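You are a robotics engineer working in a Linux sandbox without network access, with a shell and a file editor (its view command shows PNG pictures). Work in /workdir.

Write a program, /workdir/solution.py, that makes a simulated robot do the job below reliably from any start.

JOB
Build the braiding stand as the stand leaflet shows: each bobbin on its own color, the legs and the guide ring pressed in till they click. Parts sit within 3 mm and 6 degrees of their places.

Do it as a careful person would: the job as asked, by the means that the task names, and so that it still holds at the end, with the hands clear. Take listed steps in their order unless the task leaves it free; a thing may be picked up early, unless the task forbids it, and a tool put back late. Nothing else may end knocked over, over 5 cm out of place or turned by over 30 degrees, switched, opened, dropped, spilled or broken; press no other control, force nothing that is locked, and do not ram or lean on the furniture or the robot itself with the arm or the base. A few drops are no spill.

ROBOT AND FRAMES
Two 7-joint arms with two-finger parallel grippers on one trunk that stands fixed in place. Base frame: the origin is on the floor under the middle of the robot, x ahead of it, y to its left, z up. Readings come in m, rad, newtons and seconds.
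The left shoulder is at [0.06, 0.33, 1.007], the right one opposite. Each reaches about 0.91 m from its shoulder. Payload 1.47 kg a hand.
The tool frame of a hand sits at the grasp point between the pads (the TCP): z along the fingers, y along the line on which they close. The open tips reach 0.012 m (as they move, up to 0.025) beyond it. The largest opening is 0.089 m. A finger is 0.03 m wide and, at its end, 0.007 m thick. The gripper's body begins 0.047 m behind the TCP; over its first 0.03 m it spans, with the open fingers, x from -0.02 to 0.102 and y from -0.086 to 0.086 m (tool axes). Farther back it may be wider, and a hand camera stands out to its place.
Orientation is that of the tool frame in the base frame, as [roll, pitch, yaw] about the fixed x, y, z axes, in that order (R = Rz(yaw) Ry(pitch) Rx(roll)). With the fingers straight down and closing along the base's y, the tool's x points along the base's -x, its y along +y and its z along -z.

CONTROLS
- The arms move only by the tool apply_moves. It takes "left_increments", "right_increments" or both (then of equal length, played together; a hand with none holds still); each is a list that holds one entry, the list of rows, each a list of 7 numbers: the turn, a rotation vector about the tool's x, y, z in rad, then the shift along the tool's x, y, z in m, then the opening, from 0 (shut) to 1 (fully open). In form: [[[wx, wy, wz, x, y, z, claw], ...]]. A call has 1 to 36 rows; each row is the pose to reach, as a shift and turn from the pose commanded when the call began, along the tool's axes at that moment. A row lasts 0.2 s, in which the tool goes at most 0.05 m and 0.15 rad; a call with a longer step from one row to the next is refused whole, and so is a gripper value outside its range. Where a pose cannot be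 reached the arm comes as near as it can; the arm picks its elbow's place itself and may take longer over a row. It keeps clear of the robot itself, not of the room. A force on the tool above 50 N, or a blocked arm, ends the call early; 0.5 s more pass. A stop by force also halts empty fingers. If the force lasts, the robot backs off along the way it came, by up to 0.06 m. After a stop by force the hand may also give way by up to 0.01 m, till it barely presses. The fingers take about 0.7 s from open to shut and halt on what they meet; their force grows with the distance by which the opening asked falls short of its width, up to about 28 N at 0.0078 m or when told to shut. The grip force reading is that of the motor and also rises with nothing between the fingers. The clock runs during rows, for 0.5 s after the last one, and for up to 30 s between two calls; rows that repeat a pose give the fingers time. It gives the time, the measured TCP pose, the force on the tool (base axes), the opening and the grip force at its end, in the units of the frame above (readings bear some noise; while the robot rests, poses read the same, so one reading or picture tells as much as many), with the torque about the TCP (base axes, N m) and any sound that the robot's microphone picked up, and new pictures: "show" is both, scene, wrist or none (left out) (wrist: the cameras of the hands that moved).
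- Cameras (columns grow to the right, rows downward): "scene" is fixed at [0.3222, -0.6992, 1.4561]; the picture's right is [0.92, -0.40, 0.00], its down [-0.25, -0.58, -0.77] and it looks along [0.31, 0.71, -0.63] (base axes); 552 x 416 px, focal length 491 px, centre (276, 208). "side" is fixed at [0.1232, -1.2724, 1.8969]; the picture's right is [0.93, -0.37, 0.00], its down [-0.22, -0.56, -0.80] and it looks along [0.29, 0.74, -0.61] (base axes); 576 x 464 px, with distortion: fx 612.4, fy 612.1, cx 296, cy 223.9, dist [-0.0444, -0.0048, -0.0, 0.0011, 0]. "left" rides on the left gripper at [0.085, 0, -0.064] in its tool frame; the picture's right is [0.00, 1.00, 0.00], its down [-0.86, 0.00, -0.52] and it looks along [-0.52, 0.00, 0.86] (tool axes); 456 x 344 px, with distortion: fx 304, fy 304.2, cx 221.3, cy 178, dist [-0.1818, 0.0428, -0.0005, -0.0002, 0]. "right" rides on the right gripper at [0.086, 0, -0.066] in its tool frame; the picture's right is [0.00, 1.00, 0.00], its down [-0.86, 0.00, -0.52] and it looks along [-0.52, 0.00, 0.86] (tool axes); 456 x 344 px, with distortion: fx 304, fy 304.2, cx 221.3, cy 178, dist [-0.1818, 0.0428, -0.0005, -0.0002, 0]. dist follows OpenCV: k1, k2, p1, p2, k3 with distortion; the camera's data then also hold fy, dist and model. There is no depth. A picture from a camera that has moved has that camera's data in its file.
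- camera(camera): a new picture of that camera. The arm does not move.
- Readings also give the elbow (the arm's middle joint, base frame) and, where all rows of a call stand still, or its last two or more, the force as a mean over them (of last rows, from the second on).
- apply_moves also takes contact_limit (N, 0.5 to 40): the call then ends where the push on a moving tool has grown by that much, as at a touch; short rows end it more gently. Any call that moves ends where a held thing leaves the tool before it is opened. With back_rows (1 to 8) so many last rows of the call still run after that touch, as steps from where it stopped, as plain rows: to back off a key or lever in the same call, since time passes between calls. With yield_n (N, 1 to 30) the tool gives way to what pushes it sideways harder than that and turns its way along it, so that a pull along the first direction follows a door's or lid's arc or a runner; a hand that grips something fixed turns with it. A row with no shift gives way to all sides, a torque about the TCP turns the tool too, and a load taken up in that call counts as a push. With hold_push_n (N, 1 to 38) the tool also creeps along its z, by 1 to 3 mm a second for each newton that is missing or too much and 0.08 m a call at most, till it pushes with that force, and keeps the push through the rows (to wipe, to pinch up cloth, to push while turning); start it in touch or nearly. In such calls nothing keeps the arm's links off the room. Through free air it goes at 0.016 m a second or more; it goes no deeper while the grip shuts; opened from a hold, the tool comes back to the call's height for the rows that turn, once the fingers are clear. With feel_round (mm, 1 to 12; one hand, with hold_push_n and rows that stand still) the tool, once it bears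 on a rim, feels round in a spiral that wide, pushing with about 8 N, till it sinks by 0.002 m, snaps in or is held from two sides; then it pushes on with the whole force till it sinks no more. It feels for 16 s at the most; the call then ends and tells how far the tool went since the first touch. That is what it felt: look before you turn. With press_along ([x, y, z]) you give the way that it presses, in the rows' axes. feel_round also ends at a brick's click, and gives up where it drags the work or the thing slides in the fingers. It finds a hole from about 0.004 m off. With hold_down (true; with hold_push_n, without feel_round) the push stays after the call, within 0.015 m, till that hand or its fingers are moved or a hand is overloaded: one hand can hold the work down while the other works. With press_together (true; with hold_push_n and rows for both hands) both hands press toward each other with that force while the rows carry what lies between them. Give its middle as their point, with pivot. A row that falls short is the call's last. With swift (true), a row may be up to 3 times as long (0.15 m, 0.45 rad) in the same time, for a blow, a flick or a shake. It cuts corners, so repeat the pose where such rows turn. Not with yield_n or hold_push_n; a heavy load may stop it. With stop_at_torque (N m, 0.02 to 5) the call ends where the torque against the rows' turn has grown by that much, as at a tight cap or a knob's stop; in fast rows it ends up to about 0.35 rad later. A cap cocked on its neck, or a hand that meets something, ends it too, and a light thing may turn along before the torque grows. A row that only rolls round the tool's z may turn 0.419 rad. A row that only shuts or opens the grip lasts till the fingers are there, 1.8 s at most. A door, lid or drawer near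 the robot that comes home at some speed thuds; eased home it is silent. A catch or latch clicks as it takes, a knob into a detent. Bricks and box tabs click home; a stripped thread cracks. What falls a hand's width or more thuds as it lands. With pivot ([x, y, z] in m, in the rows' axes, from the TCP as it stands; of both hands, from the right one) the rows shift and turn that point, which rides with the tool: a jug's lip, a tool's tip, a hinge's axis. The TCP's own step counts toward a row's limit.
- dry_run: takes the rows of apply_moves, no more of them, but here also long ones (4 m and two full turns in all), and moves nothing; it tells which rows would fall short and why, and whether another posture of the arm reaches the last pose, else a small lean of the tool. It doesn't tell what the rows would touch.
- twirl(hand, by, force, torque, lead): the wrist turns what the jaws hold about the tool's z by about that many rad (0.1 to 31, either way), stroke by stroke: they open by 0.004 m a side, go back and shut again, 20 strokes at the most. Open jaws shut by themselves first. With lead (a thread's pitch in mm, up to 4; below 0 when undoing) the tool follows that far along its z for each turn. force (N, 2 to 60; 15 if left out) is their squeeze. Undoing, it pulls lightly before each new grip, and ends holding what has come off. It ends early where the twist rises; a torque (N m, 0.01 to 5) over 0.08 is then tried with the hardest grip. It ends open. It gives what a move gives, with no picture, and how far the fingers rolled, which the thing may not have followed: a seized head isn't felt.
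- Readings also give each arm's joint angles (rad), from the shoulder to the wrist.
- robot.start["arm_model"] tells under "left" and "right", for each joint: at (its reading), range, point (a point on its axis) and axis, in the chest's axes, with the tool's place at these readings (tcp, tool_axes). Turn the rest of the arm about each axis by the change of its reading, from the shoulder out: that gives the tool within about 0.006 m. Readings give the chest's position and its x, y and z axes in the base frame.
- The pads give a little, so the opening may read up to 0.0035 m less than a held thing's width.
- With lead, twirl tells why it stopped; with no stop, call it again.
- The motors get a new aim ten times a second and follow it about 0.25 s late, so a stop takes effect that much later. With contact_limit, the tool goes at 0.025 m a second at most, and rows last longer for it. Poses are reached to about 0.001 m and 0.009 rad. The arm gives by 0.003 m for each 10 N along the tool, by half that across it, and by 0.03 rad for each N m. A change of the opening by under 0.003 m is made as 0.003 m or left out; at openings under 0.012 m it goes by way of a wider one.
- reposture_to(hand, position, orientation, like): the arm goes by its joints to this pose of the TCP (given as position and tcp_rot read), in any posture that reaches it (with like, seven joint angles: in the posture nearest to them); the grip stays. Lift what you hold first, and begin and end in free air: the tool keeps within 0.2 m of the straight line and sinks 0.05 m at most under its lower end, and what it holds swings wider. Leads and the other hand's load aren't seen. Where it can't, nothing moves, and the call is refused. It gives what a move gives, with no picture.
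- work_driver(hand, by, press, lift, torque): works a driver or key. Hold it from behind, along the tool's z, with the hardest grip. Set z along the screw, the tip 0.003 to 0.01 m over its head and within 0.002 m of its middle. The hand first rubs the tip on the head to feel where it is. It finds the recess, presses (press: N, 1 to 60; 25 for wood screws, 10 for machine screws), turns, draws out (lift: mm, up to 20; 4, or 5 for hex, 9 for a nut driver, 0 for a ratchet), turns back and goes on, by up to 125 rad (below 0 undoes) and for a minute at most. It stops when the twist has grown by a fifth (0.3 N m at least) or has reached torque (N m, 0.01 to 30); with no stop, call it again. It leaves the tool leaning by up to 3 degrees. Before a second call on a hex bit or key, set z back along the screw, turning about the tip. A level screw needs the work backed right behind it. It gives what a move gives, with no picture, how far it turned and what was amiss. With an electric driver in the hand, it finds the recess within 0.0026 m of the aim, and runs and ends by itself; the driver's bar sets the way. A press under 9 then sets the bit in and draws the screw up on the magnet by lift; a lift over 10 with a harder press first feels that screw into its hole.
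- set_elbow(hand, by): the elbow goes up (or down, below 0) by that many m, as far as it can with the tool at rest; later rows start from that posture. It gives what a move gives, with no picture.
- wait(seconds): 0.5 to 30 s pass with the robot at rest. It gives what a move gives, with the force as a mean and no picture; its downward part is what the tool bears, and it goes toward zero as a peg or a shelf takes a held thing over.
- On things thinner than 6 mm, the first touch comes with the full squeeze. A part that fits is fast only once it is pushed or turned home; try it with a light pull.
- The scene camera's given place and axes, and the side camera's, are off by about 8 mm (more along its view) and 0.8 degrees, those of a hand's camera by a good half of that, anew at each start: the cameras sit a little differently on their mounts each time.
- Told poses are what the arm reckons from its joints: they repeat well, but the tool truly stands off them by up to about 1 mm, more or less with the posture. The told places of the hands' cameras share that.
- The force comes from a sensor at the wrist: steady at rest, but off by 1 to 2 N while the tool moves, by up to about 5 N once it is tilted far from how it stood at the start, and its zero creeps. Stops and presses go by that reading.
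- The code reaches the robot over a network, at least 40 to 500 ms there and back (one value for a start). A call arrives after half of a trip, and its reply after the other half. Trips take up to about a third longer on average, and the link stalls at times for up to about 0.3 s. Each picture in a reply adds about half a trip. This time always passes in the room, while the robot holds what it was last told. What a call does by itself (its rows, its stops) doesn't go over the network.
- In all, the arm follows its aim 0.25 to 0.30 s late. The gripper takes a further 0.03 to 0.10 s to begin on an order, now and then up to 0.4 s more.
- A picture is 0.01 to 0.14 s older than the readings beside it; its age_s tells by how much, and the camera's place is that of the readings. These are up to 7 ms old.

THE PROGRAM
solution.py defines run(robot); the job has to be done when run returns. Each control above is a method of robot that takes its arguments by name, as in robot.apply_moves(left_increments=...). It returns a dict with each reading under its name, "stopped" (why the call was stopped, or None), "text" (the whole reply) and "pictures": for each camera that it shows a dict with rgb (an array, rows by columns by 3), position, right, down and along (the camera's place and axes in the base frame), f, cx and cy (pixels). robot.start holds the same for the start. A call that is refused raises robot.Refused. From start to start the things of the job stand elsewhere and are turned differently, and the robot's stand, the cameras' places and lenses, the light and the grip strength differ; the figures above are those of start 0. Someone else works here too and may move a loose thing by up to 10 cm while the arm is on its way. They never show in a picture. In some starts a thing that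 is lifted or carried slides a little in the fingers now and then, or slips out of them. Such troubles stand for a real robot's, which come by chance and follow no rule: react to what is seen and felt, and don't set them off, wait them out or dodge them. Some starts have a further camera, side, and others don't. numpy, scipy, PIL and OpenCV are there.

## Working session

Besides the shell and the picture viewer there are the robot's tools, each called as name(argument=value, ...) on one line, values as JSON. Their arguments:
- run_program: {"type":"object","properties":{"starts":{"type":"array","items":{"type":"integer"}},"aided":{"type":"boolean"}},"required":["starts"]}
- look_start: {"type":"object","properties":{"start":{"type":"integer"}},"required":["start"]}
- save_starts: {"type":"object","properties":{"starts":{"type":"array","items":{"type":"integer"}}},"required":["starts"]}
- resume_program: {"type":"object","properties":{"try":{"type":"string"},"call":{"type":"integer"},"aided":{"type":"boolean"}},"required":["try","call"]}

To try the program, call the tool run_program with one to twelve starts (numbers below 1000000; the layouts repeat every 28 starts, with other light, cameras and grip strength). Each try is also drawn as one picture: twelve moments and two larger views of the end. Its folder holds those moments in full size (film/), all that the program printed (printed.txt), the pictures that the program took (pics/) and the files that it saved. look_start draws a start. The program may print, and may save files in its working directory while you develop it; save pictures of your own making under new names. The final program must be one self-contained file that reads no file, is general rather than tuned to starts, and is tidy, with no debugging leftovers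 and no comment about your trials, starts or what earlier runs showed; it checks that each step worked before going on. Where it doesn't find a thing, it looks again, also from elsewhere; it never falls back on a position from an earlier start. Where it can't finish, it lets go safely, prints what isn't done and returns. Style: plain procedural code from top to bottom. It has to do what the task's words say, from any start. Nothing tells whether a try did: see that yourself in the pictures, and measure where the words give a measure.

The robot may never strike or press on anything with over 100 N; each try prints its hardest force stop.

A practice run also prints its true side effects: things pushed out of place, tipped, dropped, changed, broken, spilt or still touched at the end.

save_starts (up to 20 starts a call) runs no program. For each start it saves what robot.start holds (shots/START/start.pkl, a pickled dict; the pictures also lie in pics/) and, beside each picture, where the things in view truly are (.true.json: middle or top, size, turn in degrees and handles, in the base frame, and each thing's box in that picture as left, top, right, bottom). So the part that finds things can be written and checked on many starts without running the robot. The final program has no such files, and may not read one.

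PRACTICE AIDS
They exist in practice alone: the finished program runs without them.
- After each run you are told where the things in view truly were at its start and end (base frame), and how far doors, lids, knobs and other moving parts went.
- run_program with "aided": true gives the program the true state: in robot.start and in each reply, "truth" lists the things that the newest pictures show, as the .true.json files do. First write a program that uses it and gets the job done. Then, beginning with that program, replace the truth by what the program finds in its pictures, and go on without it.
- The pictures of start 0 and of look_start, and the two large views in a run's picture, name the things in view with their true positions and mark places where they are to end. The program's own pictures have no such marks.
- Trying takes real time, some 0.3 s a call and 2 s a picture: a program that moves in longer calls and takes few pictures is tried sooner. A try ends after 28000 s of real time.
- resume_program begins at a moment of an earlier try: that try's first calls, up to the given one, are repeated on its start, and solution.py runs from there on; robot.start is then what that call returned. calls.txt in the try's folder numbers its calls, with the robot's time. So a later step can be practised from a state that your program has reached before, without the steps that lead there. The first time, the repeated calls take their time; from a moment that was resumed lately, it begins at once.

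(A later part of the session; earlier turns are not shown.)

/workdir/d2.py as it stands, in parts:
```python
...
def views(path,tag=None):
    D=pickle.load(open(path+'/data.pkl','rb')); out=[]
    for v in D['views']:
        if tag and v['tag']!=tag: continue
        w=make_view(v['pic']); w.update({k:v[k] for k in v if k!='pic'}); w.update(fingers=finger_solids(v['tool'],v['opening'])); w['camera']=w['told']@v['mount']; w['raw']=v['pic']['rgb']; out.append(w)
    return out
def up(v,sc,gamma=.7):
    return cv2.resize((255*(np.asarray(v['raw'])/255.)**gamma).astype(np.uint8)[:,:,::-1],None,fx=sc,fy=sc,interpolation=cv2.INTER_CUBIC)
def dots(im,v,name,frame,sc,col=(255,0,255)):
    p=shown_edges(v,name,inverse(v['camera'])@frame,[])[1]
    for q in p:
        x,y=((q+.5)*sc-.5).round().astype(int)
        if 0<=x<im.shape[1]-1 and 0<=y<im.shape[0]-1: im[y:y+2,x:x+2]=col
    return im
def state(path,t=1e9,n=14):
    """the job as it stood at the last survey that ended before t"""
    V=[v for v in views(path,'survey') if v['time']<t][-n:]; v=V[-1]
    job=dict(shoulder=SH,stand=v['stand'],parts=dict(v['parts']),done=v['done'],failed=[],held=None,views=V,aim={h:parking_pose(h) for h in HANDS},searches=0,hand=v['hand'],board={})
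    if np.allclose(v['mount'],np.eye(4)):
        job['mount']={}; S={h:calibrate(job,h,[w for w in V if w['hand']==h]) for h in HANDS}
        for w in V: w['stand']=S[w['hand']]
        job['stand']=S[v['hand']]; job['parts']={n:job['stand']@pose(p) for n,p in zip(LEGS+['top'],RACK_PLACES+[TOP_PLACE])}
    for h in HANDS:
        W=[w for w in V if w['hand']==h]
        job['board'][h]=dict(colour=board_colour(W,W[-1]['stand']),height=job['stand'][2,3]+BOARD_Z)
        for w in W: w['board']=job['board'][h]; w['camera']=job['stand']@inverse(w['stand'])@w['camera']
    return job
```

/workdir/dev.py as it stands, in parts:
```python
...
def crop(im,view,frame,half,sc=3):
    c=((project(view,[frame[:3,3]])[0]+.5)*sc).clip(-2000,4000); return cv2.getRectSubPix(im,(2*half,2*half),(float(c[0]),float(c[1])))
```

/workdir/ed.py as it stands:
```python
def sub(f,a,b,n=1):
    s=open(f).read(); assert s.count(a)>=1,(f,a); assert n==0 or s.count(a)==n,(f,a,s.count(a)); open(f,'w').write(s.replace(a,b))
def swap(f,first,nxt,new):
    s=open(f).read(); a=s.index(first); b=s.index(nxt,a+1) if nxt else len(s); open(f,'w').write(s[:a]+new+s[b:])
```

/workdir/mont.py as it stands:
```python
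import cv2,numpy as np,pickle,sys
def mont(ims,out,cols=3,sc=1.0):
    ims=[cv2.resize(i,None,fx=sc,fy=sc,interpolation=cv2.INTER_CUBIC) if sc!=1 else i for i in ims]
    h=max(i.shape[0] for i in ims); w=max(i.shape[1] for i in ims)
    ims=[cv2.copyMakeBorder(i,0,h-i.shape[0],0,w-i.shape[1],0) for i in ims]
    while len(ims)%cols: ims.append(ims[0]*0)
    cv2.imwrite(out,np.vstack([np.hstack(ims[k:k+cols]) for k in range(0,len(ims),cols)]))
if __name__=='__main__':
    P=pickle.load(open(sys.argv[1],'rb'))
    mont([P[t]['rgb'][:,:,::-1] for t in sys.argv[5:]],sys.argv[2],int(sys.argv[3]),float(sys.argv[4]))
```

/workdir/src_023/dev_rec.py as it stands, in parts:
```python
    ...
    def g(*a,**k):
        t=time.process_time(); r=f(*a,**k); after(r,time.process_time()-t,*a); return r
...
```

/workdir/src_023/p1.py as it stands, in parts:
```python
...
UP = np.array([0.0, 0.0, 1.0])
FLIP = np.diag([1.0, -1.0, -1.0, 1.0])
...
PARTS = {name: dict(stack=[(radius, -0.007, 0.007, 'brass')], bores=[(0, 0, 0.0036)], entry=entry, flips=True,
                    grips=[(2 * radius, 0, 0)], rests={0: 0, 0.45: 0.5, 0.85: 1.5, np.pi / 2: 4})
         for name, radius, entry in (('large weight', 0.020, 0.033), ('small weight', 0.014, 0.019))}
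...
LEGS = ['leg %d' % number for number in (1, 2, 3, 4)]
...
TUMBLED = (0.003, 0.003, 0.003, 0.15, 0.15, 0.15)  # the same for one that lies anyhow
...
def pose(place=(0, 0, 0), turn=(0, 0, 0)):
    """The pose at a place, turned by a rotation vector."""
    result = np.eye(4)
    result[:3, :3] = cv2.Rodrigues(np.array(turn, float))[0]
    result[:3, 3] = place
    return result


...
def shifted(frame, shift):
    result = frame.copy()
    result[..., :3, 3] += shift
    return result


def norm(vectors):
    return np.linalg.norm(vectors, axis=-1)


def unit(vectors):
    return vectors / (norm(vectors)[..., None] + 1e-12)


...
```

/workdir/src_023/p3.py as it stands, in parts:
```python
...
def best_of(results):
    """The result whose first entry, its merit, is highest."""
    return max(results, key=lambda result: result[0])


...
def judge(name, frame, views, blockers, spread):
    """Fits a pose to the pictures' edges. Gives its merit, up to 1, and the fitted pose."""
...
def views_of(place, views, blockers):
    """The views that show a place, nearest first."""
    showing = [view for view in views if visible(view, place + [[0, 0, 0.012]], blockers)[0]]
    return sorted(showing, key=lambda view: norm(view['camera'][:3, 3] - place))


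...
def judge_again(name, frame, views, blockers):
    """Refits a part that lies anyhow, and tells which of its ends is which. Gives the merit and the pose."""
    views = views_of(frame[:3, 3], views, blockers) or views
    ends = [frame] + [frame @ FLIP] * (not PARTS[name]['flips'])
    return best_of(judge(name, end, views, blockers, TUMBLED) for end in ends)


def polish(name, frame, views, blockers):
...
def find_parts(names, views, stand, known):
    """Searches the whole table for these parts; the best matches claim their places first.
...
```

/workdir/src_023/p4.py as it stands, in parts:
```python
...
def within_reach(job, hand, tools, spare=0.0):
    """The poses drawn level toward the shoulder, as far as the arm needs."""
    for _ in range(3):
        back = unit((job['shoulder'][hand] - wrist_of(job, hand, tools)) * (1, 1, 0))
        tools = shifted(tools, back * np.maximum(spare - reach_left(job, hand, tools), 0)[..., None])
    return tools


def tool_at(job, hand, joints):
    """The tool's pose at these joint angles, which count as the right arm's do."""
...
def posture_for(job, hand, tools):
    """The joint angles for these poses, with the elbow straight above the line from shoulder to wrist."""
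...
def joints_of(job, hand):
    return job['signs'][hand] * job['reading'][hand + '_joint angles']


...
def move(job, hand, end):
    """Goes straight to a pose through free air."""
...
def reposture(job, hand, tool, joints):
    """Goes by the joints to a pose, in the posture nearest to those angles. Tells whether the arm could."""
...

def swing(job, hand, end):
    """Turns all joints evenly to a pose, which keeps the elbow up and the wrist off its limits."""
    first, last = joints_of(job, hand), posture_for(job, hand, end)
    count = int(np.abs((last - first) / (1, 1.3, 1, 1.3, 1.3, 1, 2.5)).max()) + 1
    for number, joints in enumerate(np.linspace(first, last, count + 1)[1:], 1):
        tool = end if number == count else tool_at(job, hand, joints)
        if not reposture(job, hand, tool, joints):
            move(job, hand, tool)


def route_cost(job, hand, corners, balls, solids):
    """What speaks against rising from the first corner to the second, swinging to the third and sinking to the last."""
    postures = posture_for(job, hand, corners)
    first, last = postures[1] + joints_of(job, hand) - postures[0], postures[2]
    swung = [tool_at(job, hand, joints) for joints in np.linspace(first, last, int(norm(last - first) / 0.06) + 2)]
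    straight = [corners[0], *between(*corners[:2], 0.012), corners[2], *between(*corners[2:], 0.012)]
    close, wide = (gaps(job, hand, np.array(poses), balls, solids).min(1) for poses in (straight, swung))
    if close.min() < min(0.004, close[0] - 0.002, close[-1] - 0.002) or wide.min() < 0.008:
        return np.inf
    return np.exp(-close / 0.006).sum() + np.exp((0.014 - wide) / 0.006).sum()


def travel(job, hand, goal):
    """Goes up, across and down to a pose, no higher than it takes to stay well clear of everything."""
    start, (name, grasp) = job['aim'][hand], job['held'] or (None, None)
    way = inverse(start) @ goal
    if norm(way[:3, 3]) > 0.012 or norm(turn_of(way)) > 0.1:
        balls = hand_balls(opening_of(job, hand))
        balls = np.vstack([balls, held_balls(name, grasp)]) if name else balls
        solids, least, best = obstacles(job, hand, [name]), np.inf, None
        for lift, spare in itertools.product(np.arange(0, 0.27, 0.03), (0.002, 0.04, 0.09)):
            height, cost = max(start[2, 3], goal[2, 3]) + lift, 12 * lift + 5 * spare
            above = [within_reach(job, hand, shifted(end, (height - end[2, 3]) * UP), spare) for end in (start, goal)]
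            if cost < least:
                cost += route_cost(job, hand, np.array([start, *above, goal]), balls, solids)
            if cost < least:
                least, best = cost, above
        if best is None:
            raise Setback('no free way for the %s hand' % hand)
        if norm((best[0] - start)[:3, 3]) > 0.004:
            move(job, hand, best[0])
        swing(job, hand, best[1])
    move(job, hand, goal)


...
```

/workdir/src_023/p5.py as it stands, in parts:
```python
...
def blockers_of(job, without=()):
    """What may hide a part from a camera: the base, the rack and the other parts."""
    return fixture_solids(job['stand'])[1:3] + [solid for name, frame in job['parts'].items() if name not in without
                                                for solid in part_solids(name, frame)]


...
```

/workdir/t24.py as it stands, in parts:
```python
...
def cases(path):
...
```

View /workdir/v/a.png

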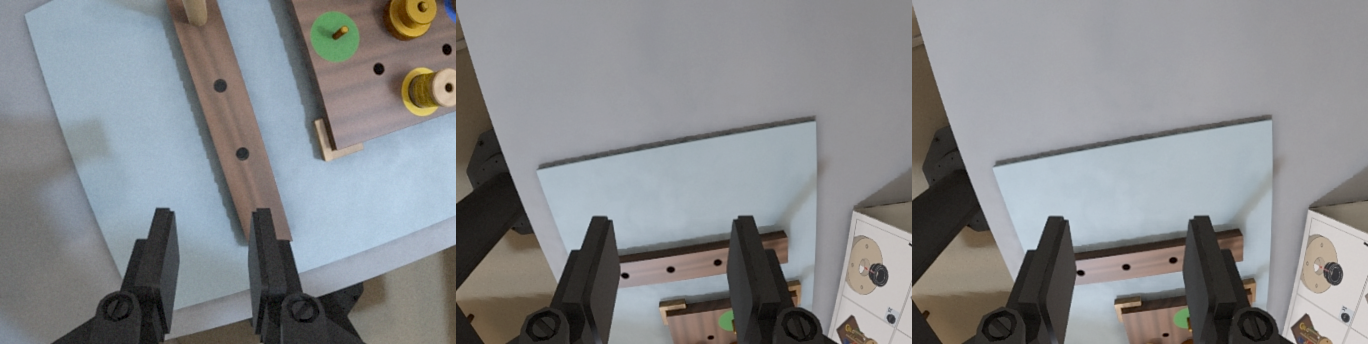

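```bash
cd /workdir && grep -c "reposture .* False" runs/023_*/log.txt runs/024_*/log.txt | sed 's/runs.//; s/.log.txt//' | tr '\n' ' '; cat > e1.py <<'EOF'
from ed import *
swap('src/p4.py','def swing(','def route_cost(','''def swing(job, hand, end):
    """Turns all joints evenly to a pose, which keeps the elbow up and the wrist off its limits."""
    first, last = joints_of(job, hand), posture_for(job, hand, end)
    count = int(np.abs((last - first) / (1, 1.3, 1, 1.3, 1.3, 1, 2.5)).max()) + 1
    done, stride, whole = 0, 4, 4 * count
    while done < whole:
        joints = first + (last - first) * (done + stride) / whole
        tool = end if done + stride == whole else tool_at(job, hand, joints)
        if not reposture(job, hand, tool, joints):
            if stride > 1:
                stride //= 2
                continue
            move(job, hand, tool)
        done += stride


''')
sub('src/p4.py',"""        for lift, spare in itertools.product(np.arange(0, 0.27, 0.03), (0.002, 0.04, 0.09)):
            height, cost = max(start[2, 3], goal[2, 3]) + lift, 12 * lift + 5 * spare
            above = [within_reach(job, hand, shifted(end, (height - end[2, 3]) * UP), spare) for end in (start, goal)]
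""","""        for inward, lift, spare in itertools.product((0, 0.04), np.arange(0, 0.27, 0.03), (0.002, 0.04, 0.09)):
            height, cost = max(start[2, 3], goal[2, 3]) + lift, 25 * inward + 12 * lift + 5 * spare
            above = [shifted(end, (height - end[2, 3]) * UP + inward * unit((job['stand'] - end)[:3, 3] * (1, 1, 0)))
                     for end in (start, goal)]
            above = [within_reach(job, hand, corner, spare) for corner in above]
""")
sub('src/p3.py',"""    ends = [frame] + [frame @ FLIP] * (not PARTS[name]['flips'])
    return best_of(judge(name, end, views, blockers, TUMBLED) for end in ends)
""","""    ends = [frame] + [frame @ FLIP] * (not PARTS[name]['flips'])
    slides = (0, -0.006, 0.006, -0.012, 0.012) if name in LEGS else [0]
    return best_of(judge(name, end @ pose(slide * UP), views, blockers, TUMBLED) for end in ends for slide in slides)
""")
sub('d2.py',"""    V=[v for v in views(path,'survey') if v['time']<t][-n:]; v=V[-1]
""","""    A=views(path); V=[]
    for v in A:
        if v['time']>=t: break
        if v['tag']=='survey':
            if not V or prev['tag']!='survey' or len({w['hand'] for w in V})==2 and sum(w['hand']==V[0]['hand'] for w in V)==sum(w['hand']!=V[0]['hand'] for w in V): V=[]
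            V.append(v)
        prev=v
    v=V[-1]
""")
EOF
python e1.py; cat > t25.py <<'EOF'
# lying legs at look_again: which end is which
from t24 import *
for path in sys.argv[1:]:
    for job,v,n,T in cases(path):
        if n not in LEGS: continue
        bl=blockers_of(job,[n]); f=job['parts'][n]; W=views_of(f[:3,3],[v]+job['views'],bl)
        R=[best_of(judge(n,e@pose(s*UP),W,bl,TUMBLED) for s in (0,-.006,.006,-.012,.012)) for e in (f,f@FLIP)]
        print(path[5:],round(v['time']),len(W),*['%.3f %4.1f'%(m,1000*norm(g[:3,3]-T['centre'])) for m,g in R],sep='  ')
EOF
(python t25.py runs/024_start31* > o1.txt & python t25.py runs/024_start32* runs/024_start33* runs/022* > o2.txt; wait); echo; cat o1.txt o2.txt
```

```text
023_start280:0 023_start282:0 023_start283:2 023_start284:1 023_start286:0 023_start288:1 023_start290:0 023_start294:1 023_start295:0 023_start296:0 023_start302:0 023_start307:0 024_start310:0 024_start311:2 024_start314:1 024_start316:3 024_start320:2 024_start325:0 024_start329:0 024_start334:0 
024_start310  1738  5  0.605 96.5  0.592 96.7
024_start310  1870  3  0.296 88.1  0.295 87.0
024_start311  1356  10  0.722  1.4  0.699  1.3
024_start314  616  5  0.715  2.6  0.718  2.8
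024_start314  781  7  0.689  2.1  0.677  2.1
024_start314  958  6  0.749  1.8  0.759  1.9
024_start314  1096  6  0.668  2.1  0.678  2.1
024_start314  1193  5  0.738  2.4  0.749  2.5
024_start316  1325  10  0.702  1.5  0.682  1.5
024_start316  1441  5  0.732  1.0  0.725  1.0
024_start320  1204  10  0.727  0.7  0.712  0.6
024_start320  1329  5  0.746  1.0  0.732  1.0
024_start325  1297  4  0.745  1.2  0.725  2.0
024_start325  1423  4  0.734  0.4  0.714  1.2
024_start329  1122  10  0.694  1.5  0.687  1.3
024_start329  1249  5  0.746  1.6  0.751  1.5
024_start329  1361  5  0.673  2.4  0.654  2.7
024_start329  1557  7  0.733  1.5  0.713  2.1
024_start329  1605  4  0.731  1.7  0.727  1.8
024_start334  772  9  0.638  4.5  0.653  4.5
024_start334  903  4  0.749  1.1  0.729  1.1
024_start334  1213  8  0.649  1.0  0.635  0.9
022_start253  890  5  0.763  1.3  0.743  1.2
022_start253  1098  7  0.768  0.7  0.774  1.2
022_start253  1230  5  0.725  1.2  0.721  1.3
022_start256  1152  10  0.597  3.0  0.591  2.6
022_start256  1278  4  0.661  1.5  0.653  1.5
022_start256  1546  11  0.707  1.3  0.697  1.1
022_start257  1207  10  0.702  1.0  0.689  1.0
022_start257  1338  4  0.630  0.4  0.643  0.5
022_start257  1562  9  0.714  2.0  0.699  1.9
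022_start259  2012  10  0.750  1.6  0.742  1.5
022_start259  2151  4  0.725  2.2  0.736  2.2
022_start259  2502  11  0.715  1.6  0.693  1.6
022_start259  2634  4  0.702  1.4  0.692  1.4
```

```bash
cd /workdir && cat > t21.py <<'EOF'
# cache the lost-part states: run time part
from dev import *
from d2 import *
ims=[]
for r,t,n in zip(*[iter(sys.argv[1:])]*3):
    t=int(t); job=state('runs/'+r,t); V=job['views']; known={m:f for m,f in job['parts'].items() if m!=n}
    job['parts'].update(find_parts([n],V,job['stand'],known)); job['views']=[]
    pickle.dump((job,n),open('cases/%s_%d.pkl'%(r,t),'wb')); f=job['parts'][n]; print(r,n,f[:3,3],f[:3,2],job['stand'][:3,3])
    W=views_of(f[:3,3],V,[]); ims.append(np.hstack([crop(dots(up(v,2),v,n,f,2),v,f,150,2) for v in (W*4)[:4]]))
cv2.imwrite('v/a.png',np.vstack(ims))
EOF
python t21.py 024_start316 1700 'leg 2' 024_start311 2000 'leg 2' 024_start310 2430 'leg 3' 024_start314 1700 top
```

```text
Traceback (most recent call last):
  File "/workdir/t21.py", line 6, in <module>
    t=int(t); job=state('runs/'+r,t); V=job['views']; known={m:f for m,f in job['parts'].items() if m!=n}
                  ~~~~~^^^^^^^^^^^^^
  File "/workdir/d2.py", line 34, in state
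    job['board'][h]=dict(colour=board_colour(W,W[-1]['stand']),height=job['stand'][2,3]+BOARD_Z)
                                               ~^^^^
IndexError: list index out of range
```

View /workdir/v/a.png

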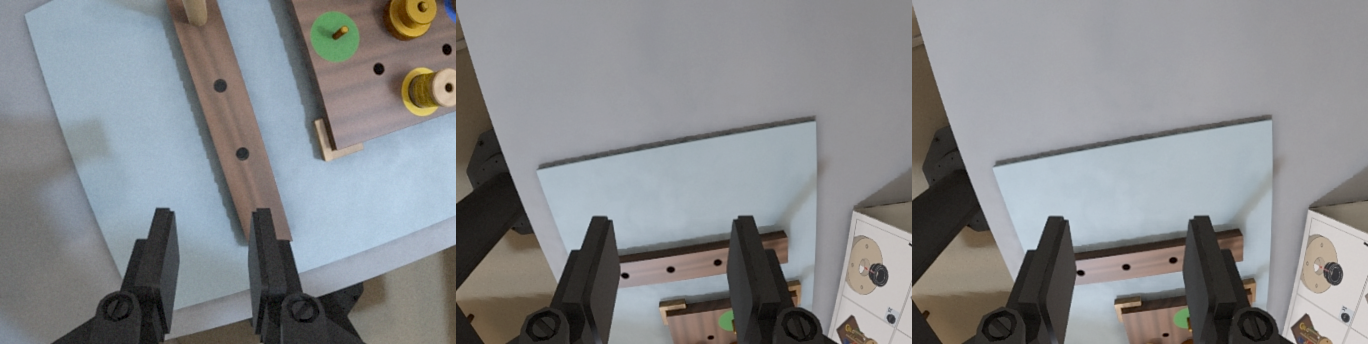

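```bash
cd /workdir && ls && wc -l src/*.py && cat mk.sh mkd.sh ed.py && cat src/p1.py
```

```text
body.py
cal0.npy
cases
colours.pkl
d2.py
dev.py
e1.py
ed.py
ends.py
ih0.pkl
ih1.pkl
kin.py
layouts
lib0.py
lib1.py
m1.py
m2.py
m3.py
mk.sh
mkd.sh
mont.py
o0.txt
o1.txt
o2.txt
p3_old.py
pics
runs
shots
solution.py
src
src_021
src_023
start0
t1.py
t10.py
t11.py
t12.py
t13.py
t14.py
t15.py
t16.py
t17.py
t18.py
t19.py
t2.py
t20.py
t21.py
t22.py
t23.py
t24.py
t25.py
t3.py
t4.py
t5.py
t6.py
t7.py
t8.py
t9.py
tr.py
v
vis0.py
   36 src/dev_collect.py
   31 src/dev_drop.py
   89 src/dev_rec.py
   16 src/dev_survey.py
  242 src/p1.py
  182 src/p2.py
  306 src/p3.py
  222 src/p4.py
  170 src/p5.py
  178 src/p6.py
  302 src/p7.py
   42 src/x_exp.py
   30 src/x_kin.py
 1846 total
#!/bin/bash
cd /workdir; cat src/p[1-8].py "$@" > solution.py; python -c "import solution" && wc -l solution.py
#!/bin/bash
# dev build with deliberate drops; goes on after a failed part
cd /workdir; ./mk.sh src/dev_rec.py src/dev_drop.py >/dev/null
python - <<'PY'
from ed import *
sub('solution.py',"""            print('not done:', ', '.join(name for name in SEATS if name not in job['done']))
            break
""","""            print('not done:', name); say('GAVE UP', name); job['searches'] = 0; job['failed'] = []
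            if name in LEGS + ['top']: break
""")
sub('solution.py',"setbacks > 20 or job['searches'] > 2","job['searches'] > 1 or _ > 7")
sub('solution.py',"                print('%s: %s' % (name, setback))\n","                if 'purpose' not in str(setback): print('%s: %s' % (name, str(setback)[:70]))\n")
PY
python -c "import solution" && wc -l solution.py
def sub(f,a,b,n=1):
    s=open(f).read(); assert s.count(a)>=1,(f,a); assert n==0 or s.count(a)==n,(f,a,s.count(a)); open(f,'w').write(s.replace(a,b))
def swap(f,first,nxt,new):
    s=open(f).read(); a=s.index(first); b=s.index(nxt,a+1) if nxt else len(s); open(f,'w').write(s[:a]+new+s[b:])
"""Builds the braiding stand in the leaflet's order: weights, bobbins, legs, top, guide ring.

Lengths are in m. A pose is a 4x4 matrix in the robot's base frame; a part's pose sits at its
middle with z along its axis. The stand's frame sits in the middle of the base's upper face,
with x toward the red spot and y toward the green one.
"""
import contextlib
import itertools

import cv2
import numpy as np
from scipy.ndimage import gaussian_filter, maximum_filter
from scipy.spatial.transform import Rotation
from scipy.special import expit

UP = np.array([0.0, 0.0, 1.0])
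FLIP = np.diag([1.0, -1.0, -1.0, 1.0])
HANDS = ('left', 'right')
FULL_OPENING = 0.089
REACH = 0.641  # from the shoulder to the middle of the wrist
UPPER_ARM, FOREARM, HAND = (0.0525, 0, 0.293), (-0.078, 0, 0.3425), (-0.076, 0, 0.247)  # with all joints at 0
ROOM = 0.014  # how much wider than a part the fingers open
STANDOFF = 0.06  # how far back from a grasp the hand waits and looks
HOVER = 0.012  # how far above its pin or socket a part waits
NEIGHBOURHOOD = 0.13  # how far from a part others may stand in the hand's way
SWINGS = (0, 0.04, -0.04, 0.1, -0.1, 0.2, -0.2, 0.32, -0.32, 0.44, -0.44)  # how a part may turn in the fingers
VOXEL = 0.005  # the pitch of the grids on which parts are searched for

# The kit, in the stand's frame.
SPOTS = {'red': (0.066, 0.0), 'green': (0.0, 0.066), 'yellow': (-0.066, 0.0), 'blue': (0.0, -0.066)}
SPOT_RADIUS = 0.0213
SOCKETS = [(0.036, -0.036), (0.036, 0.036), (-0.036, -0.036), (-0.036, 0.036)]
TABLE_Z, BOARD_Z, WALL_Y = -0.0308, -0.0228, 0.59
BOARD_MIDDLE, BOARD_HALF = np.array([-0.04, 0.0]), np.array([0.165, 0.325])
RACK_PLACES = [(x, 0.17, 0.052) for x in (-0.13, -0.07, -0.01, 0.05)]
TOP_PLACE = (0.02, -0.225, -0.0003)
FIXTURES = (  # boxes: middle and half sizes
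    [((-0.04, 0.0, -0.0268), (0.165, 0.325, 0.004)),
     ((0.0, 0.0, -0.0114), (0.092, 0.092, 0.0114)),
     ((-0.04, 0.17, -0.0138), (0.121, 0.0185, 0.009))]
    + [((0.02, -0.225 + y, -0.0148), (0.05, 0.005, 0.008)) for y in (-0.037, 0.037)]
    + [((x, y, -0.0168), (0.02, 0.02, 0.006)) for x in (-0.082, 0.082) for y in (-0.082, 0.082)])

# The parts.
#   stack  cylinders (radius, from, to, material)     bores  (x, y, radius), seen on both ends
#   entry  height above its seat where it engages     flips  whether either end may be up
#   grips  a width that the fingers close on and the point (y, z) that they pinch; the first serves to build it in
#   rests  the tilts at which it may be set down to be grasped anew, and what speaks against each
#   proud  how far above its seat it stays till it is pressed in
#   slack  how far short of that it may be let go, where the fingers have no room to go all the way
PARTS = {name: dict(stack=[(radius, -0.007, 0.007, 'brass')], bores=[(0, 0, 0.0036)], entry=entry, flips=True,
                    grips=[(2 * radius, 0, 0)], rests={0: 0, 0.45: 0.5, 0.85: 1.5, np.pi / 2: 4})
         for name, radius, entry in (('large weight', 0.020, 0.033), ('small weight', 0.014, 0.019))}
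BOBBINS = [colour + ' bobbin' for colour in SPOTS]
PARTS.update({name: dict(stack=[(0.015, -0.018, -0.013, 'wood'), (0.0137, -0.013, 0.013, name.split()[0]),
                                (0.015, 0.013, 0.018, 'wood')], bores=[(0, 0, 0.0036)], entry=0.022, flips=True,
                         grips=[(0.030, 0, 0)], rests={0: 0, 0.25: 0.3, 0.5: 1, np.pi / 2: 3}) for name in BOBBINS})
LEGS = ['leg %d' % number for number in (1, 2, 3, 4)]
PARTS.update({name: dict(stack=[(0.0046, -0.071, -0.058, 'wood'), (0.0079, -0.058, 0.058, 'wood'),
                                (0.0036, 0.058, 0.071, 'wood')], bores=[], entry=0.0135, flips=False, proud=0.001,
                         grips=[(0.016, 0, z) for z in (0.038, 0.056, 0.019, 0, -0.019, -0.038, -0.056)]
                         + [(0.0072, 0, 0.069), (0.0092, 0, -0.069)],
                         rests={np.pi / 2: 0}) for name in LEGS})
PARTS['top'] = dict(stack=[(0.070, -0.0065, 0.0065, 'wood')], entry=0.0125, flips=True,
                    bores=[(0, 0, 0.0217)] + [(x, y, 0.0043) for x, y in SOCKETS],
                    grips=[(0.054, 0.0433, 0)], rests={0: 0, 0.25: 1})
PARTS['ring'] = dict(stack=[(0.021, -0.0105, 0.0025, 'black'), (0.027, 0.0025, 0.0085, 'black'),
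                            (0.025, 0.0085, 0.0105, 'gloss')], bores=[(0, 0, 0.0175)], funnel=(0.020, 0.0025),
                     entry=0.014, flips=False, proud=0.001, slack=0.003,
                     grips=[(0.054, 0, 0.0065), (0.042, 0, -0.004)], rests={0: 0, 0.4: 0.5, 0.75: 1.5, 1.15: 4, 1.45: 5})

# The middle of each part in the finished stand, in the leaflet's order.
SEATS = {'large weight': (0, 0, 0.007), 'small weight': (0, 0, 0.021),
         **{name: (*spot, 0.018) for name, spot in zip(BOBBINS, SPOTS.values())},
         **{name: (*socket, 0.0572) for name, socket in zip(LEGS, SOCKETS)},
         'top': (0, 0, 0.122), 'ring': (0, 0, 0.128)}

# The materials' hues (from, to, in degrees) and their least chroma.
HUES = {'red': (-36, -5, 0.62), 'wood': (-62, -42, 0.3), 'brass': (-90, -59, 0.27), 'yellow': (-85, -59, 0.55),
        'green': (-160, -85, 0.25), 'blue': (55, 140, 0.2)}
LEAST_MERIT, GOOD_MERIT = 0.45, 0.6
STANDING = (0.002, 0.002, 0.001, 0.004, 0.004, 0.05)  # how far a part that stands upright may be off its known pose
TUMBLED = (0.003, 0.003, 0.003, 0.15, 0.15, 0.15)  # the same for one that lies anyhow


class Setback(Exception):
    """A step did not work; the message tells what was amiss."""


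# ---------------------------------------------------------------- geometry

def pose(place=(0, 0, 0), turn=(0, 0, 0)):
    """The pose at a place, turned by a rotation vector."""
    result = np.eye(4)
    result[:3, :3] = cv2.Rodrigues(np.array(turn, float))[0]
    result[:3, 3] = place
    return result


def inverse(frame):
    return np.linalg.inv(frame)


def moved(frame, points):
    """Points given in a frame (or in each of many frames), in the frame's parent."""
    return np.asarray(points, float) @ np.swapaxes(frame[..., :3, :3], -1, -2) + frame[..., None, :3, 3]


def shifted(frame, shift):
    result = frame.copy()
    result[..., :3, 3] += shift
    return result


def norm(vectors):
    return np.linalg.norm(vectors, axis=-1)


def unit(vectors):
    return vectors / (norm(vectors)[..., None] + 1e-12)


def turn_of(frame):
    return Rotation.from_matrix(frame[:3, :3]).as_rotvec()


def angle_between(a, b):
    return float(np.arccos(np.clip(a @ b, -1, 1)))


def wrapped(angle):
    return (angle + np.pi) % (2 * np.pi) - np.pi


def hand_pose(heading, tilt):
    """Fingers down, the camera toward a heading; a tilt above 0 swings the tips toward the camera's side."""
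    return pose(turn=heading * UP) @ pose(turn=(0, -tilt, 0)) @ FLIP


def is_upright(frame):
    return frame[2, 2] > 0.998


def height_of(name):
    stack = PARTS[name]['stack']
    return stack[-1][2] - stack[0][1]


def radius_of(name):
    return max(piece[0] for piece in PARTS[name]['stack'])


def box(frame, half):
    return inverse(frame), np.array(half, float), False


def cylinder(frame, radius, low, high):
    return inverse(frame @ pose((0, 0, (low + high) / 2))), np.array([radius, radius, (high - low) / 2]), True


def part_solids(name, frame):
    return [cylinder(frame, *piece[:3]) for piece in PARTS[name]['stack']]


def fixture_solids(stand):
    pins = [cylinder(stand @ pose((x, y, 0)), 0.0028, 0, 0.022) for x, y in SPOTS.values()]
    return [box(stand @ pose(middle), half) for middle, half in FIXTURES] + pins + [cylinder(stand, 0.0028, 0, 0.033)]


def distance_to(solids, points):
    """How far each point is from the nearest solid; below 0 inside."""
    points = np.asarray(points, np.float32)
    flat = points.reshape(-1, 3).T
    nearest = np.full(flat.shape[1], 1.0, np.float32)
    for to_local, half, is_round in solids:
        to_local, half = to_local.astype(np.float32), half.astype(np.float32)
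        local = np.abs(to_local[:3, :3] @ flat + to_local[:3, 3:])
        if is_round:
            over = np.stack([np.sqrt(local[0] ** 2 + local[1] ** 2) - half[0], local[2] - half[2]])
        else:
            over = local - half[:, None]
        outside = np.sqrt((np.maximum(over, 0) ** 2).sum(0))
        nearest = np.minimum(nearest, outside + np.minimum(over.max(0), 0))
    return nearest.reshape(points.shape[:-1])


def hidden(solids, points, eye, grown=0.0):
    """Whether a solid, grown by that much, stands between each point and the eye."""
    result = np.zeros(len(points), bool)
    for to_local, half, is_round in solids:
        start = moved(to_local, points)
        way = moved(to_local, [eye]) - start + 1e-12
        half = half + grown
        first, second = (-half - start) / way, (half - start) / way
        enter, leave = np.minimum(first, second).max(1), np.maximum(first, second).min(1)
        if is_round:
            a, b = (way[:, :2] ** 2).sum(1), (start[:, :2] * way[:, :2]).sum(1)
            root = np.sqrt(np.maximum(b * b - a * ((start[:, :2] ** 2).sum(1) - half[0] ** 2), 0))
            enter, leave = np.maximum(enter, (-b - root) / a), np.minimum(leave, (-b + root) / a)
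        result |= (np.maximum(enter, 0) < np.minimum(leave, 1))
    return result


def ground_height(stand, points):
    """The height of the table, board, base, rack or rail under each point."""
    local = moved(inverse(stand), points)[..., :2]
    height = np.full(local.shape[:-1], TABLE_Z)
    for middle, half in FIXTURES:
        over = (np.abs(local - middle[:2]) <= half[:2]).all(-1)
        height = np.where(over, np.maximum(height, middle[2] + half[2]), height)
    return height + stand[2, 3]


# ---------------------------------------------------------------- the hand's shape

def tip_reach(opening):
    """How far the fingertips stand beyond the tool point; they swing on links."""
    return np.sqrt(0.055 ** 2 - (opening / 2 - 0.009) ** 2) - 0.030


def finger_solids(tool, opening):
    tip, side = tip_reach(opening), opening / 2
    pieces = [((side + 0.004, tip - 0.02), (0.015, 0.004, 0.02)),
              ((side + 0.008, tip - 0.03), (0.008, 0.007, 0.022)),
              ((side + 0.014, tip - 0.056), (0.015, 0.016, 0.016))]
    return [box(tool @ pose((0, sign * y, z)), half) for sign in (-1, 1) for (y, z), half in pieces]


def hand_balls(opening):
    """Balls (x, y, z, radius) that cover the hand; all but those of the pads include a margin."""
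    tip, side = tip_reach(opening), opening / 2
    half = [(x, side + 0.004, tip - back, 0.004) for x in (-0.0115, 0, 0.0115) for back in (0.004, 0.013, 0.024, 0.035)]
    half += [(0, side + 0.008, tip - back, 0.008) for back in (0.017, 0.028)]
    half += [(x, side + 0.008, tip - 0.048, 0.011) for x in (-0.008, 0.008)]
    half += [(0, 0.042 + 0.37 * opening, tip - 0.072, 0.016), (0, 0.028, -0.066, 0.026),
             (-0.012, 0.042, -0.056, 0.013), (0.012, 0.042, -0.056, 0.013),
             (0, 0.022, -0.10, 0.036), (0, 0.012, -0.14, 0.044)]
    middle = [(0, 0, -0.066, 0.026), (0, 0, -0.18, 0.052), (0, 0, -0.24, 0.052),
              (0.091, 0, -0.077, 0.028), (0.055, 0, -0.105, 0.016), (-0.044, 0, -0.098, 0.031)]
    return np.array(half + [(x, -y, z, radius) for x, y, z, radius in half] + middle)
```

```bash
cd /workdir && cat src/p7.py
```

```text
# ---------------------------------------------------------------- handling

def feel_to(job, hand, end, pace=0.004):
    """Goes slowly to a pose and stops at a touch. Gives how far short it ended."""
    for _ in range(3):
        poses = between(job['aim'][hand], end, pace)
        if send(job, hand, poses[:30], contact_limit=4) or len(poses) <= 30:
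            break
    return norm((measured(job, hand) - end)[:3, 3])


def bear_down(job, hand, zero, force, depth):
    """Presses straight down, up to a click, that force or that depth, and then takes the load off.

    The arm gives sideways under load, so each step steers against the drift and the side force.
    """
    start, aim = measured(job, hand), job['aim'][hand]
    for _ in range(30):
        load, now = force_on(job, hand) - zero, measured(job, hand)
        if job['clicked'] or load[2] > force or now[2, 3] < start[2, 3] - depth:
            break
        step = 0.7 * (start - now)[:3, 3] + 0.0003 * load
        step[2] = -min(0.0035, 0.0015 + (force - load[2]) / 3000)
        ahead = shifted(job['aim'][hand], step) @ pose(turn=0.7 * turn_of(inverse(now) @ start))
        if send(job, hand, [ahead] * 2, loaded=True):
            break
    back = shifted(aim, (measured(job, hand) - start)[2, 3] * UP)
    send(job, hand, between(job['aim'][hand], back, 0.008), loaded=True)


def feel_round(job, hand, zero):
    """Lets the hand, which bears on a rim, feel for the hole in a spiral and sink into it. Ends without load."""
    aim = job['aim'][hand]
    send(job, hand, [aim] * 2, hold_push_n=9, feel_round=4, press_along=(-aim[2, :3]).tolist())
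    load = force_on(job, hand) - zero
    if norm(load) > 3:
        send(job, hand, [shifted(job['aim'][hand], 0.012 * load / max(norm(load), 20))] * 2, loaded=True)
    job['aim'][hand] = measured(job, hand)


def look_again(job, hand, name):
    """Renews a part's pose with a close picture, and checks that it is still where the survey showed it."""
    frame, close, blockers = job['parts'][name], photograph(job, hand), blockers_of(job, [name])
    views, waiting = [close] + job['views'], name in LEGS + ['top'] and is_upright(frame)
    if not waiting:
        merit, tumbled = judge_again(name, frame, views, blockers)
        resting = (0.0, None) if name in LEGS + ['top'] else search_near(name, frame[:3, 3], views, job['stand'], blockers)
        frame = resting[1] if resting[0] > max(merit - 0.06, 0) else tumbled
        if 0.1 < abs(frame[2, 2]) < 0.99 and name != 'top':
            frame = polish(name, frame, views, blockers)
    merit, seen = judge(name, frame, [close], blockers, STANDING)
    if merit < LEAST_MERIT - 0.1 or norm((seen - frame)[:3, 3]) > 0.005:
        job['trying'] = []
        raise Setback('it is no longer where it was seen')
    job['parts'][name] = seen if waiting else frame


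def holds(job, hand):
    return abs(opening_of(job, hand) - job['width'] + 0.001) < 0.004


def check_hold(job, hand):
    if not holds(job, hand):
        raise Setback('the fingers stand at %.1f mm' % (1000 * opening_of(job, hand)))


def pick_up(job, hand, name, rests):
    """Takes a part and lifts it, bound for its seat or else for one of the rests. Gives the pose to leave it in."""
    for looked in (False, True):
        cost, width, frame, tool, goal = plan(job, hand, name, rests)
        if cost == np.inf:
            raise Setback('no grasp was found')
        job['trying'], job['width'] = [(hand, tool)], width
        set_fingers(job, hand, width + ROOM)
        travel(job, hand, standoff(job, hand, tool))
        if not looked:
            look_again(job, hand, name)
    job['way out'] = job['aim'][hand]
    if feel_to(job, hand, tool) > 0.004:
        raise Setback('the fingers touched something on their way to it')
    set_fingers(job, hand, 0)
    check_hold(job, hand)
    lag = (inverse(tool) @ measured(job, hand))[:3, 3] * (1, 0, 1)  # the fingers centre the part along y
    job['held'], job['clicked'] = (name, shifted(inverse(tool) @ frame, -lag)), False
    job['origin'], job['way out'] = inverse(job['stand']) @ frame, None
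    move(job, hand, shifted(measured(job, hand), 0.03 * UP))
    check_hold(job, hand)
    return goal


def look_in_hand(job, hand, grasp, doubt):
    """Takes a picture from which it corrects both how the part sits in the fingers and where the stand is.

    A part that has slid or swung far from the given grasp must match better by doubt to be believed.
    """
    name, view, tool = job['held'][0], photograph(job, hand), measured(job, hand)
    pinch = pose((0, 0, tip_reach(job['width']) - 0.008))
    size = np.array([radius_of(name), radius_of(name), height_of(name) / 2])
    roll, twist = (0.01, 0.04) if name == 'top' else (0.004, 0.004)  # the top rolls on the finger in its bore

    def slid(change):
        return pinch @ pose(change[:3] + (aside, 0, slide), change[3:6] + (0, swing, 0)) @ inverse(pinch) @ grasp

    def in_camera(change, view):  # the last two unknowns allow for chamfered edges
        return inverse(view['camera']) @ tool @ slid(change) @ np.diag([*(1 + change[[6, 6, 7]] / size), 1])

    results, highest = [(0.3 - doubt, grasp)], 0.0
    for aside in (0, -0.004, 0.004):
        for slide, swing in itertools.product((0, -0.003, 0.003, 0.006, 0.009), SWINGS):
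            spread = (0.0015 + 0.01 * abs(swing), 0.0007, 0.002 if slide else 0.0007,
                      roll, 0.015 + min(abs(swing), 0.06), twist, 0.0003, 0.0003)
            change, (share,) = align(name, [view], in_camera, spread, [], (5, 3, 2, 2))
            if share > 0.25:
                merit = merit_of(name, tool @ slid(change), [view], [], share)
                results.append((merit - doubt * bool(aside or slide or swing), slid(change)))
                highest = max(highest, merit)
        if not aside and highest > 0.5:
            break
    job['held'] = name, best_of(results)[1]
    refit_stand(job, [view], blockers_of(job, [name])[2:] + part_solids(name, tool @ job['held'][1]), 0.0015)


def thread_on(job, hand, goal, entry, attempt):
    """Lowers the held part onto its pin or into its socket, which begins at entry above the goal.

    Where it meets the rim, it lifts and tries again a little to the side. Squat parts also feel their way
    round on the rim; a leg or the top would turn in the fingers. Tells whether it went down and came to bear.
    """
    name, grasp = job['held']
    tool, rim, zero = goal @ inverse(grasp), entry, force_on(job, hand)

    def gap():
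        return (measured(job, hand) - tool)[2, 3]

    for count in range(6):
        angle, radius = 2.4 * count + attempt, (0.0007 + 0.0002 * attempt) * np.sqrt(count)
        aside = radius * np.array([np.cos(angle), np.sin(angle), 0])
        move(job, hand, shifted(tool, aside + (rim + 0.0035) * UP))
        if feel_to(job, hand, shifted(tool, aside - 0.007 * UP), 0.0025) < 0.0015:
            return False
        if gap() < rim - 0.0035 and (gap() > 0.002 or name in LEGS):
            bear_down(job, hand, zero, 15 if name in LEGS else 6, gap() + 0.004)
        for _ in range(2 * (count % 4 == 0 and name not in LEGS + ['top'])):
            if gap() > entry / 2:
                feel_round(job, hand, zero)
        if gap() < entry / 2:
            return norm((measured(job, hand) - tool)[:2, 3]) < 0.007
        rim = max(gap(), entry - 0.002)
    return False


def let_go(job, hand, frame):
    """Opens the fingers, leaves the part at frame and draws back."""
    name = job['held'][0]
    set_fingers(job, hand, job['width'] + ROOM)
    job['parts'][name], job['held'] = frame, None
    move(job, hand, standoff(job, hand, measured(job, hand)))


def put_down(job, hand, goal):
    """Leaves the held part standing or lying free."""
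    name, grasp = job['held']
    travel(job, hand, shifted(goal @ inverse(grasp), 0.025 * UP))
    feel_to(job, hand, shifted(goal @ inverse(grasp), -0.004 * UP))
    rights_itself = goal[2, 2] > 0.8
    let_go(job, hand, resting_pose(job, name, np.eye(4), goal[:3, 3]) if rights_itself else goal)


def insert(job, hand, on_stand, entry):
    """Brings the held part onto a pin or into a socket, at a pose in the stand's frame, and leaves it there."""
    name, grasp = job['held']

    def hover():
        return shifted(job['stand'] @ on_stand @ inverse(job['held'][1]), (entry + HOVER) * UP)

    travel(job, hand, hover())
    for attempt, doubt in enumerate((0.13, 0.02, 0, 0.13, 0.02) if name in LEGS + ['top'] else (0.25, 0, 1)):
        check_hold(job, hand)
        look_in_hand(job, hand, grasp, doubt)
        move(job, hand, hover())
        if thread_on(job, hand, job['stand'] @ on_stand, entry, attempt):
            let_go(job, hand, job['stand'] @ on_stand)
            return
        move(job, hand, hover())
    raise Setback('it did not go into its seat')


def press_home(job, hand, name):
    """Presses a part down with the fingertips till it clicks: a leg on its shoulder, the ring on its flange."""
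    seat, is_leg = seat_of(job, name), name in LEGS
    opening, height = (0.007, 0.058) if is_leg else (0.038, 0.0105)
    tools = []
    for lean in np.radians(np.arange(-30, 31, 5)):
        edge = (0, 0, -0.007 * np.tan(abs(lean))) if is_leg else (0.012 * np.sign(lean), 0, 0)
        tools.append(pose((0, 0, height + PARTS[name]['proud'] + 0.004)) @ hand_pose(0, lean)
                     @ pose(edge - tip_reach(opening) * UP))
    tools = (seat @ spins()[:, None] @ np.array(tools)).reshape(-1, 4, 4)
    costs = pose_costs(job, hand, tools, name, seat, opening, 0.01) + 8 * (1 + tools[:, 2, 2])
    if costs.min() == np.inf:
        raise Setback('no way to press it was found')
    tool = tools[costs.argmin()]
    set_fingers(job, hand, opening + ROOM * is_leg)
    travel(job, hand, (tool + standoff(job, hand, tool)) / 2)
    job['way out'] = standoff(job, hand, tool)
    feel_to(job, hand, tool)
    zero = force_on(job, hand)
    if is_leg:
        set_fingers(job, hand, 0)
    feel_to(job, hand, shifted(measured(job, hand), -0.012 * UP))
    bear_down(job, hand, zero, 42, 0.008)
    set_fingers(job, hand, opening + ROOM * is_leg)
    move(job, hand, job['way out'])
    job['way out'] = None


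def in_seat(job, name, views):
    """Whether the pictures show a part in its seat."""
    seat = seat_of(job, name)
    merit, frame = judge(name, seat, views, blockers_of(job, [name]), STANDING)
    return merit > 0.3 and norm((frame - seat)[:3, 3]) < 0.005


# ---------------------------------------------------------------- the job

def build_in(job, name):
    """Does one step of the leaflet, or else moves the part or its neighbour so that it can be grasped better."""
    job['searches'] = 0 if name in job['parts'] else job['searches'] + 1
    if name not in job['parts']:
        raise Setback('it was not found')
    if not is_seated(job, name):
        part, hand, rests = choose(job, name)
        use_hand(job, hand)
        goal = pick_up(job, hand, part, rests)
        if rests:
            put_down(job, hand, goal)
            job['trying'], job['failed'] = [], []
            take_stock(job)
            return
        insert(job, hand, inverse(job['stand']) @ goal, PARTS[name]['entry'])
        if not in_seat(job, name, [photograph(job, hand)]):
            raise Setback('the picture does not show it in its seat')
    if 'proud' in PARTS[name]:
        for _ in range(3):
            if not job['clicked']:
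                press_home(job, job['hand'], name)
        if not job['clicked']:
            job['doubts'].append('no click was heard from the ' + name)
    job['done'].append(name)
    job['trying'], job['failed'], job['clicked'] = [], [], False


def free_hand(job):
    """After a setback: puts what the hand still holds back where it came from, and draws the hand clear."""
    hand, tried, job['trying'] = job['hand'], job['trying'], []
    if not job['held'] or holds(job, hand):  # a slip does not speak against the grasp
        job['failed'] += tried
    if job['held'] and holds(job, hand):
        name, origin = job['held'][0], job['origin']
        try:
            if name in LEGS and is_upright(origin):
                insert(job, hand, origin, 0.0145)
            else:
                put_down(job, hand, job['stand'] @ origin)
        except Setback as setback:
            print('the %s could not be put back: %s' % (name, setback))
            feel_to(job, hand, shifted(job['aim'][hand], -0.3 * UP))
            let_go(job, hand, measured(job, hand) @ job['held'][1])
    job['held'] = None
    set_fingers(job, hand, min(opening_of(job, hand) + ROOM * (job['claw'][hand] == 0), FULL_OPENING))
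    way_out, job['way out'] = job['way out'], None
    if way_out is not None:
        move(job, hand, way_out)


def run(robot):
    job, setbacks, lost = new_job(robot), 0, True
    try:
        get_ready(job)
    except Setback as setback:
        print('not done: nothing was built, as', setback)
        return
    for name in SEATS:
        for _ in range(14):
            if name in job['done'] or setbacks > 20 or job['searches'] > 2:
                break
            try:
                if lost:
                    take_stock(job)
                    lost = False
                build_in(job, name)
            except (Setback, robot.Refused) as setback:
                print('%s: %s' % (name, setback))
                setbacks, lost = setbacks + 1, True
                with contextlib.suppress(Setback, robot.Refused):
                    free_hand(job)
        if name not in job['done']:
            print('not done:', ', '.join(name for name in SEATS if name not in job['done']))
            break
    with contextlib.suppress(Setback, robot.Refused):
        travel(job, job['hand'], parking_pose(job['hand']))
    for doubt in job['doubts']:
        print('not confirmed:', doubt)
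```

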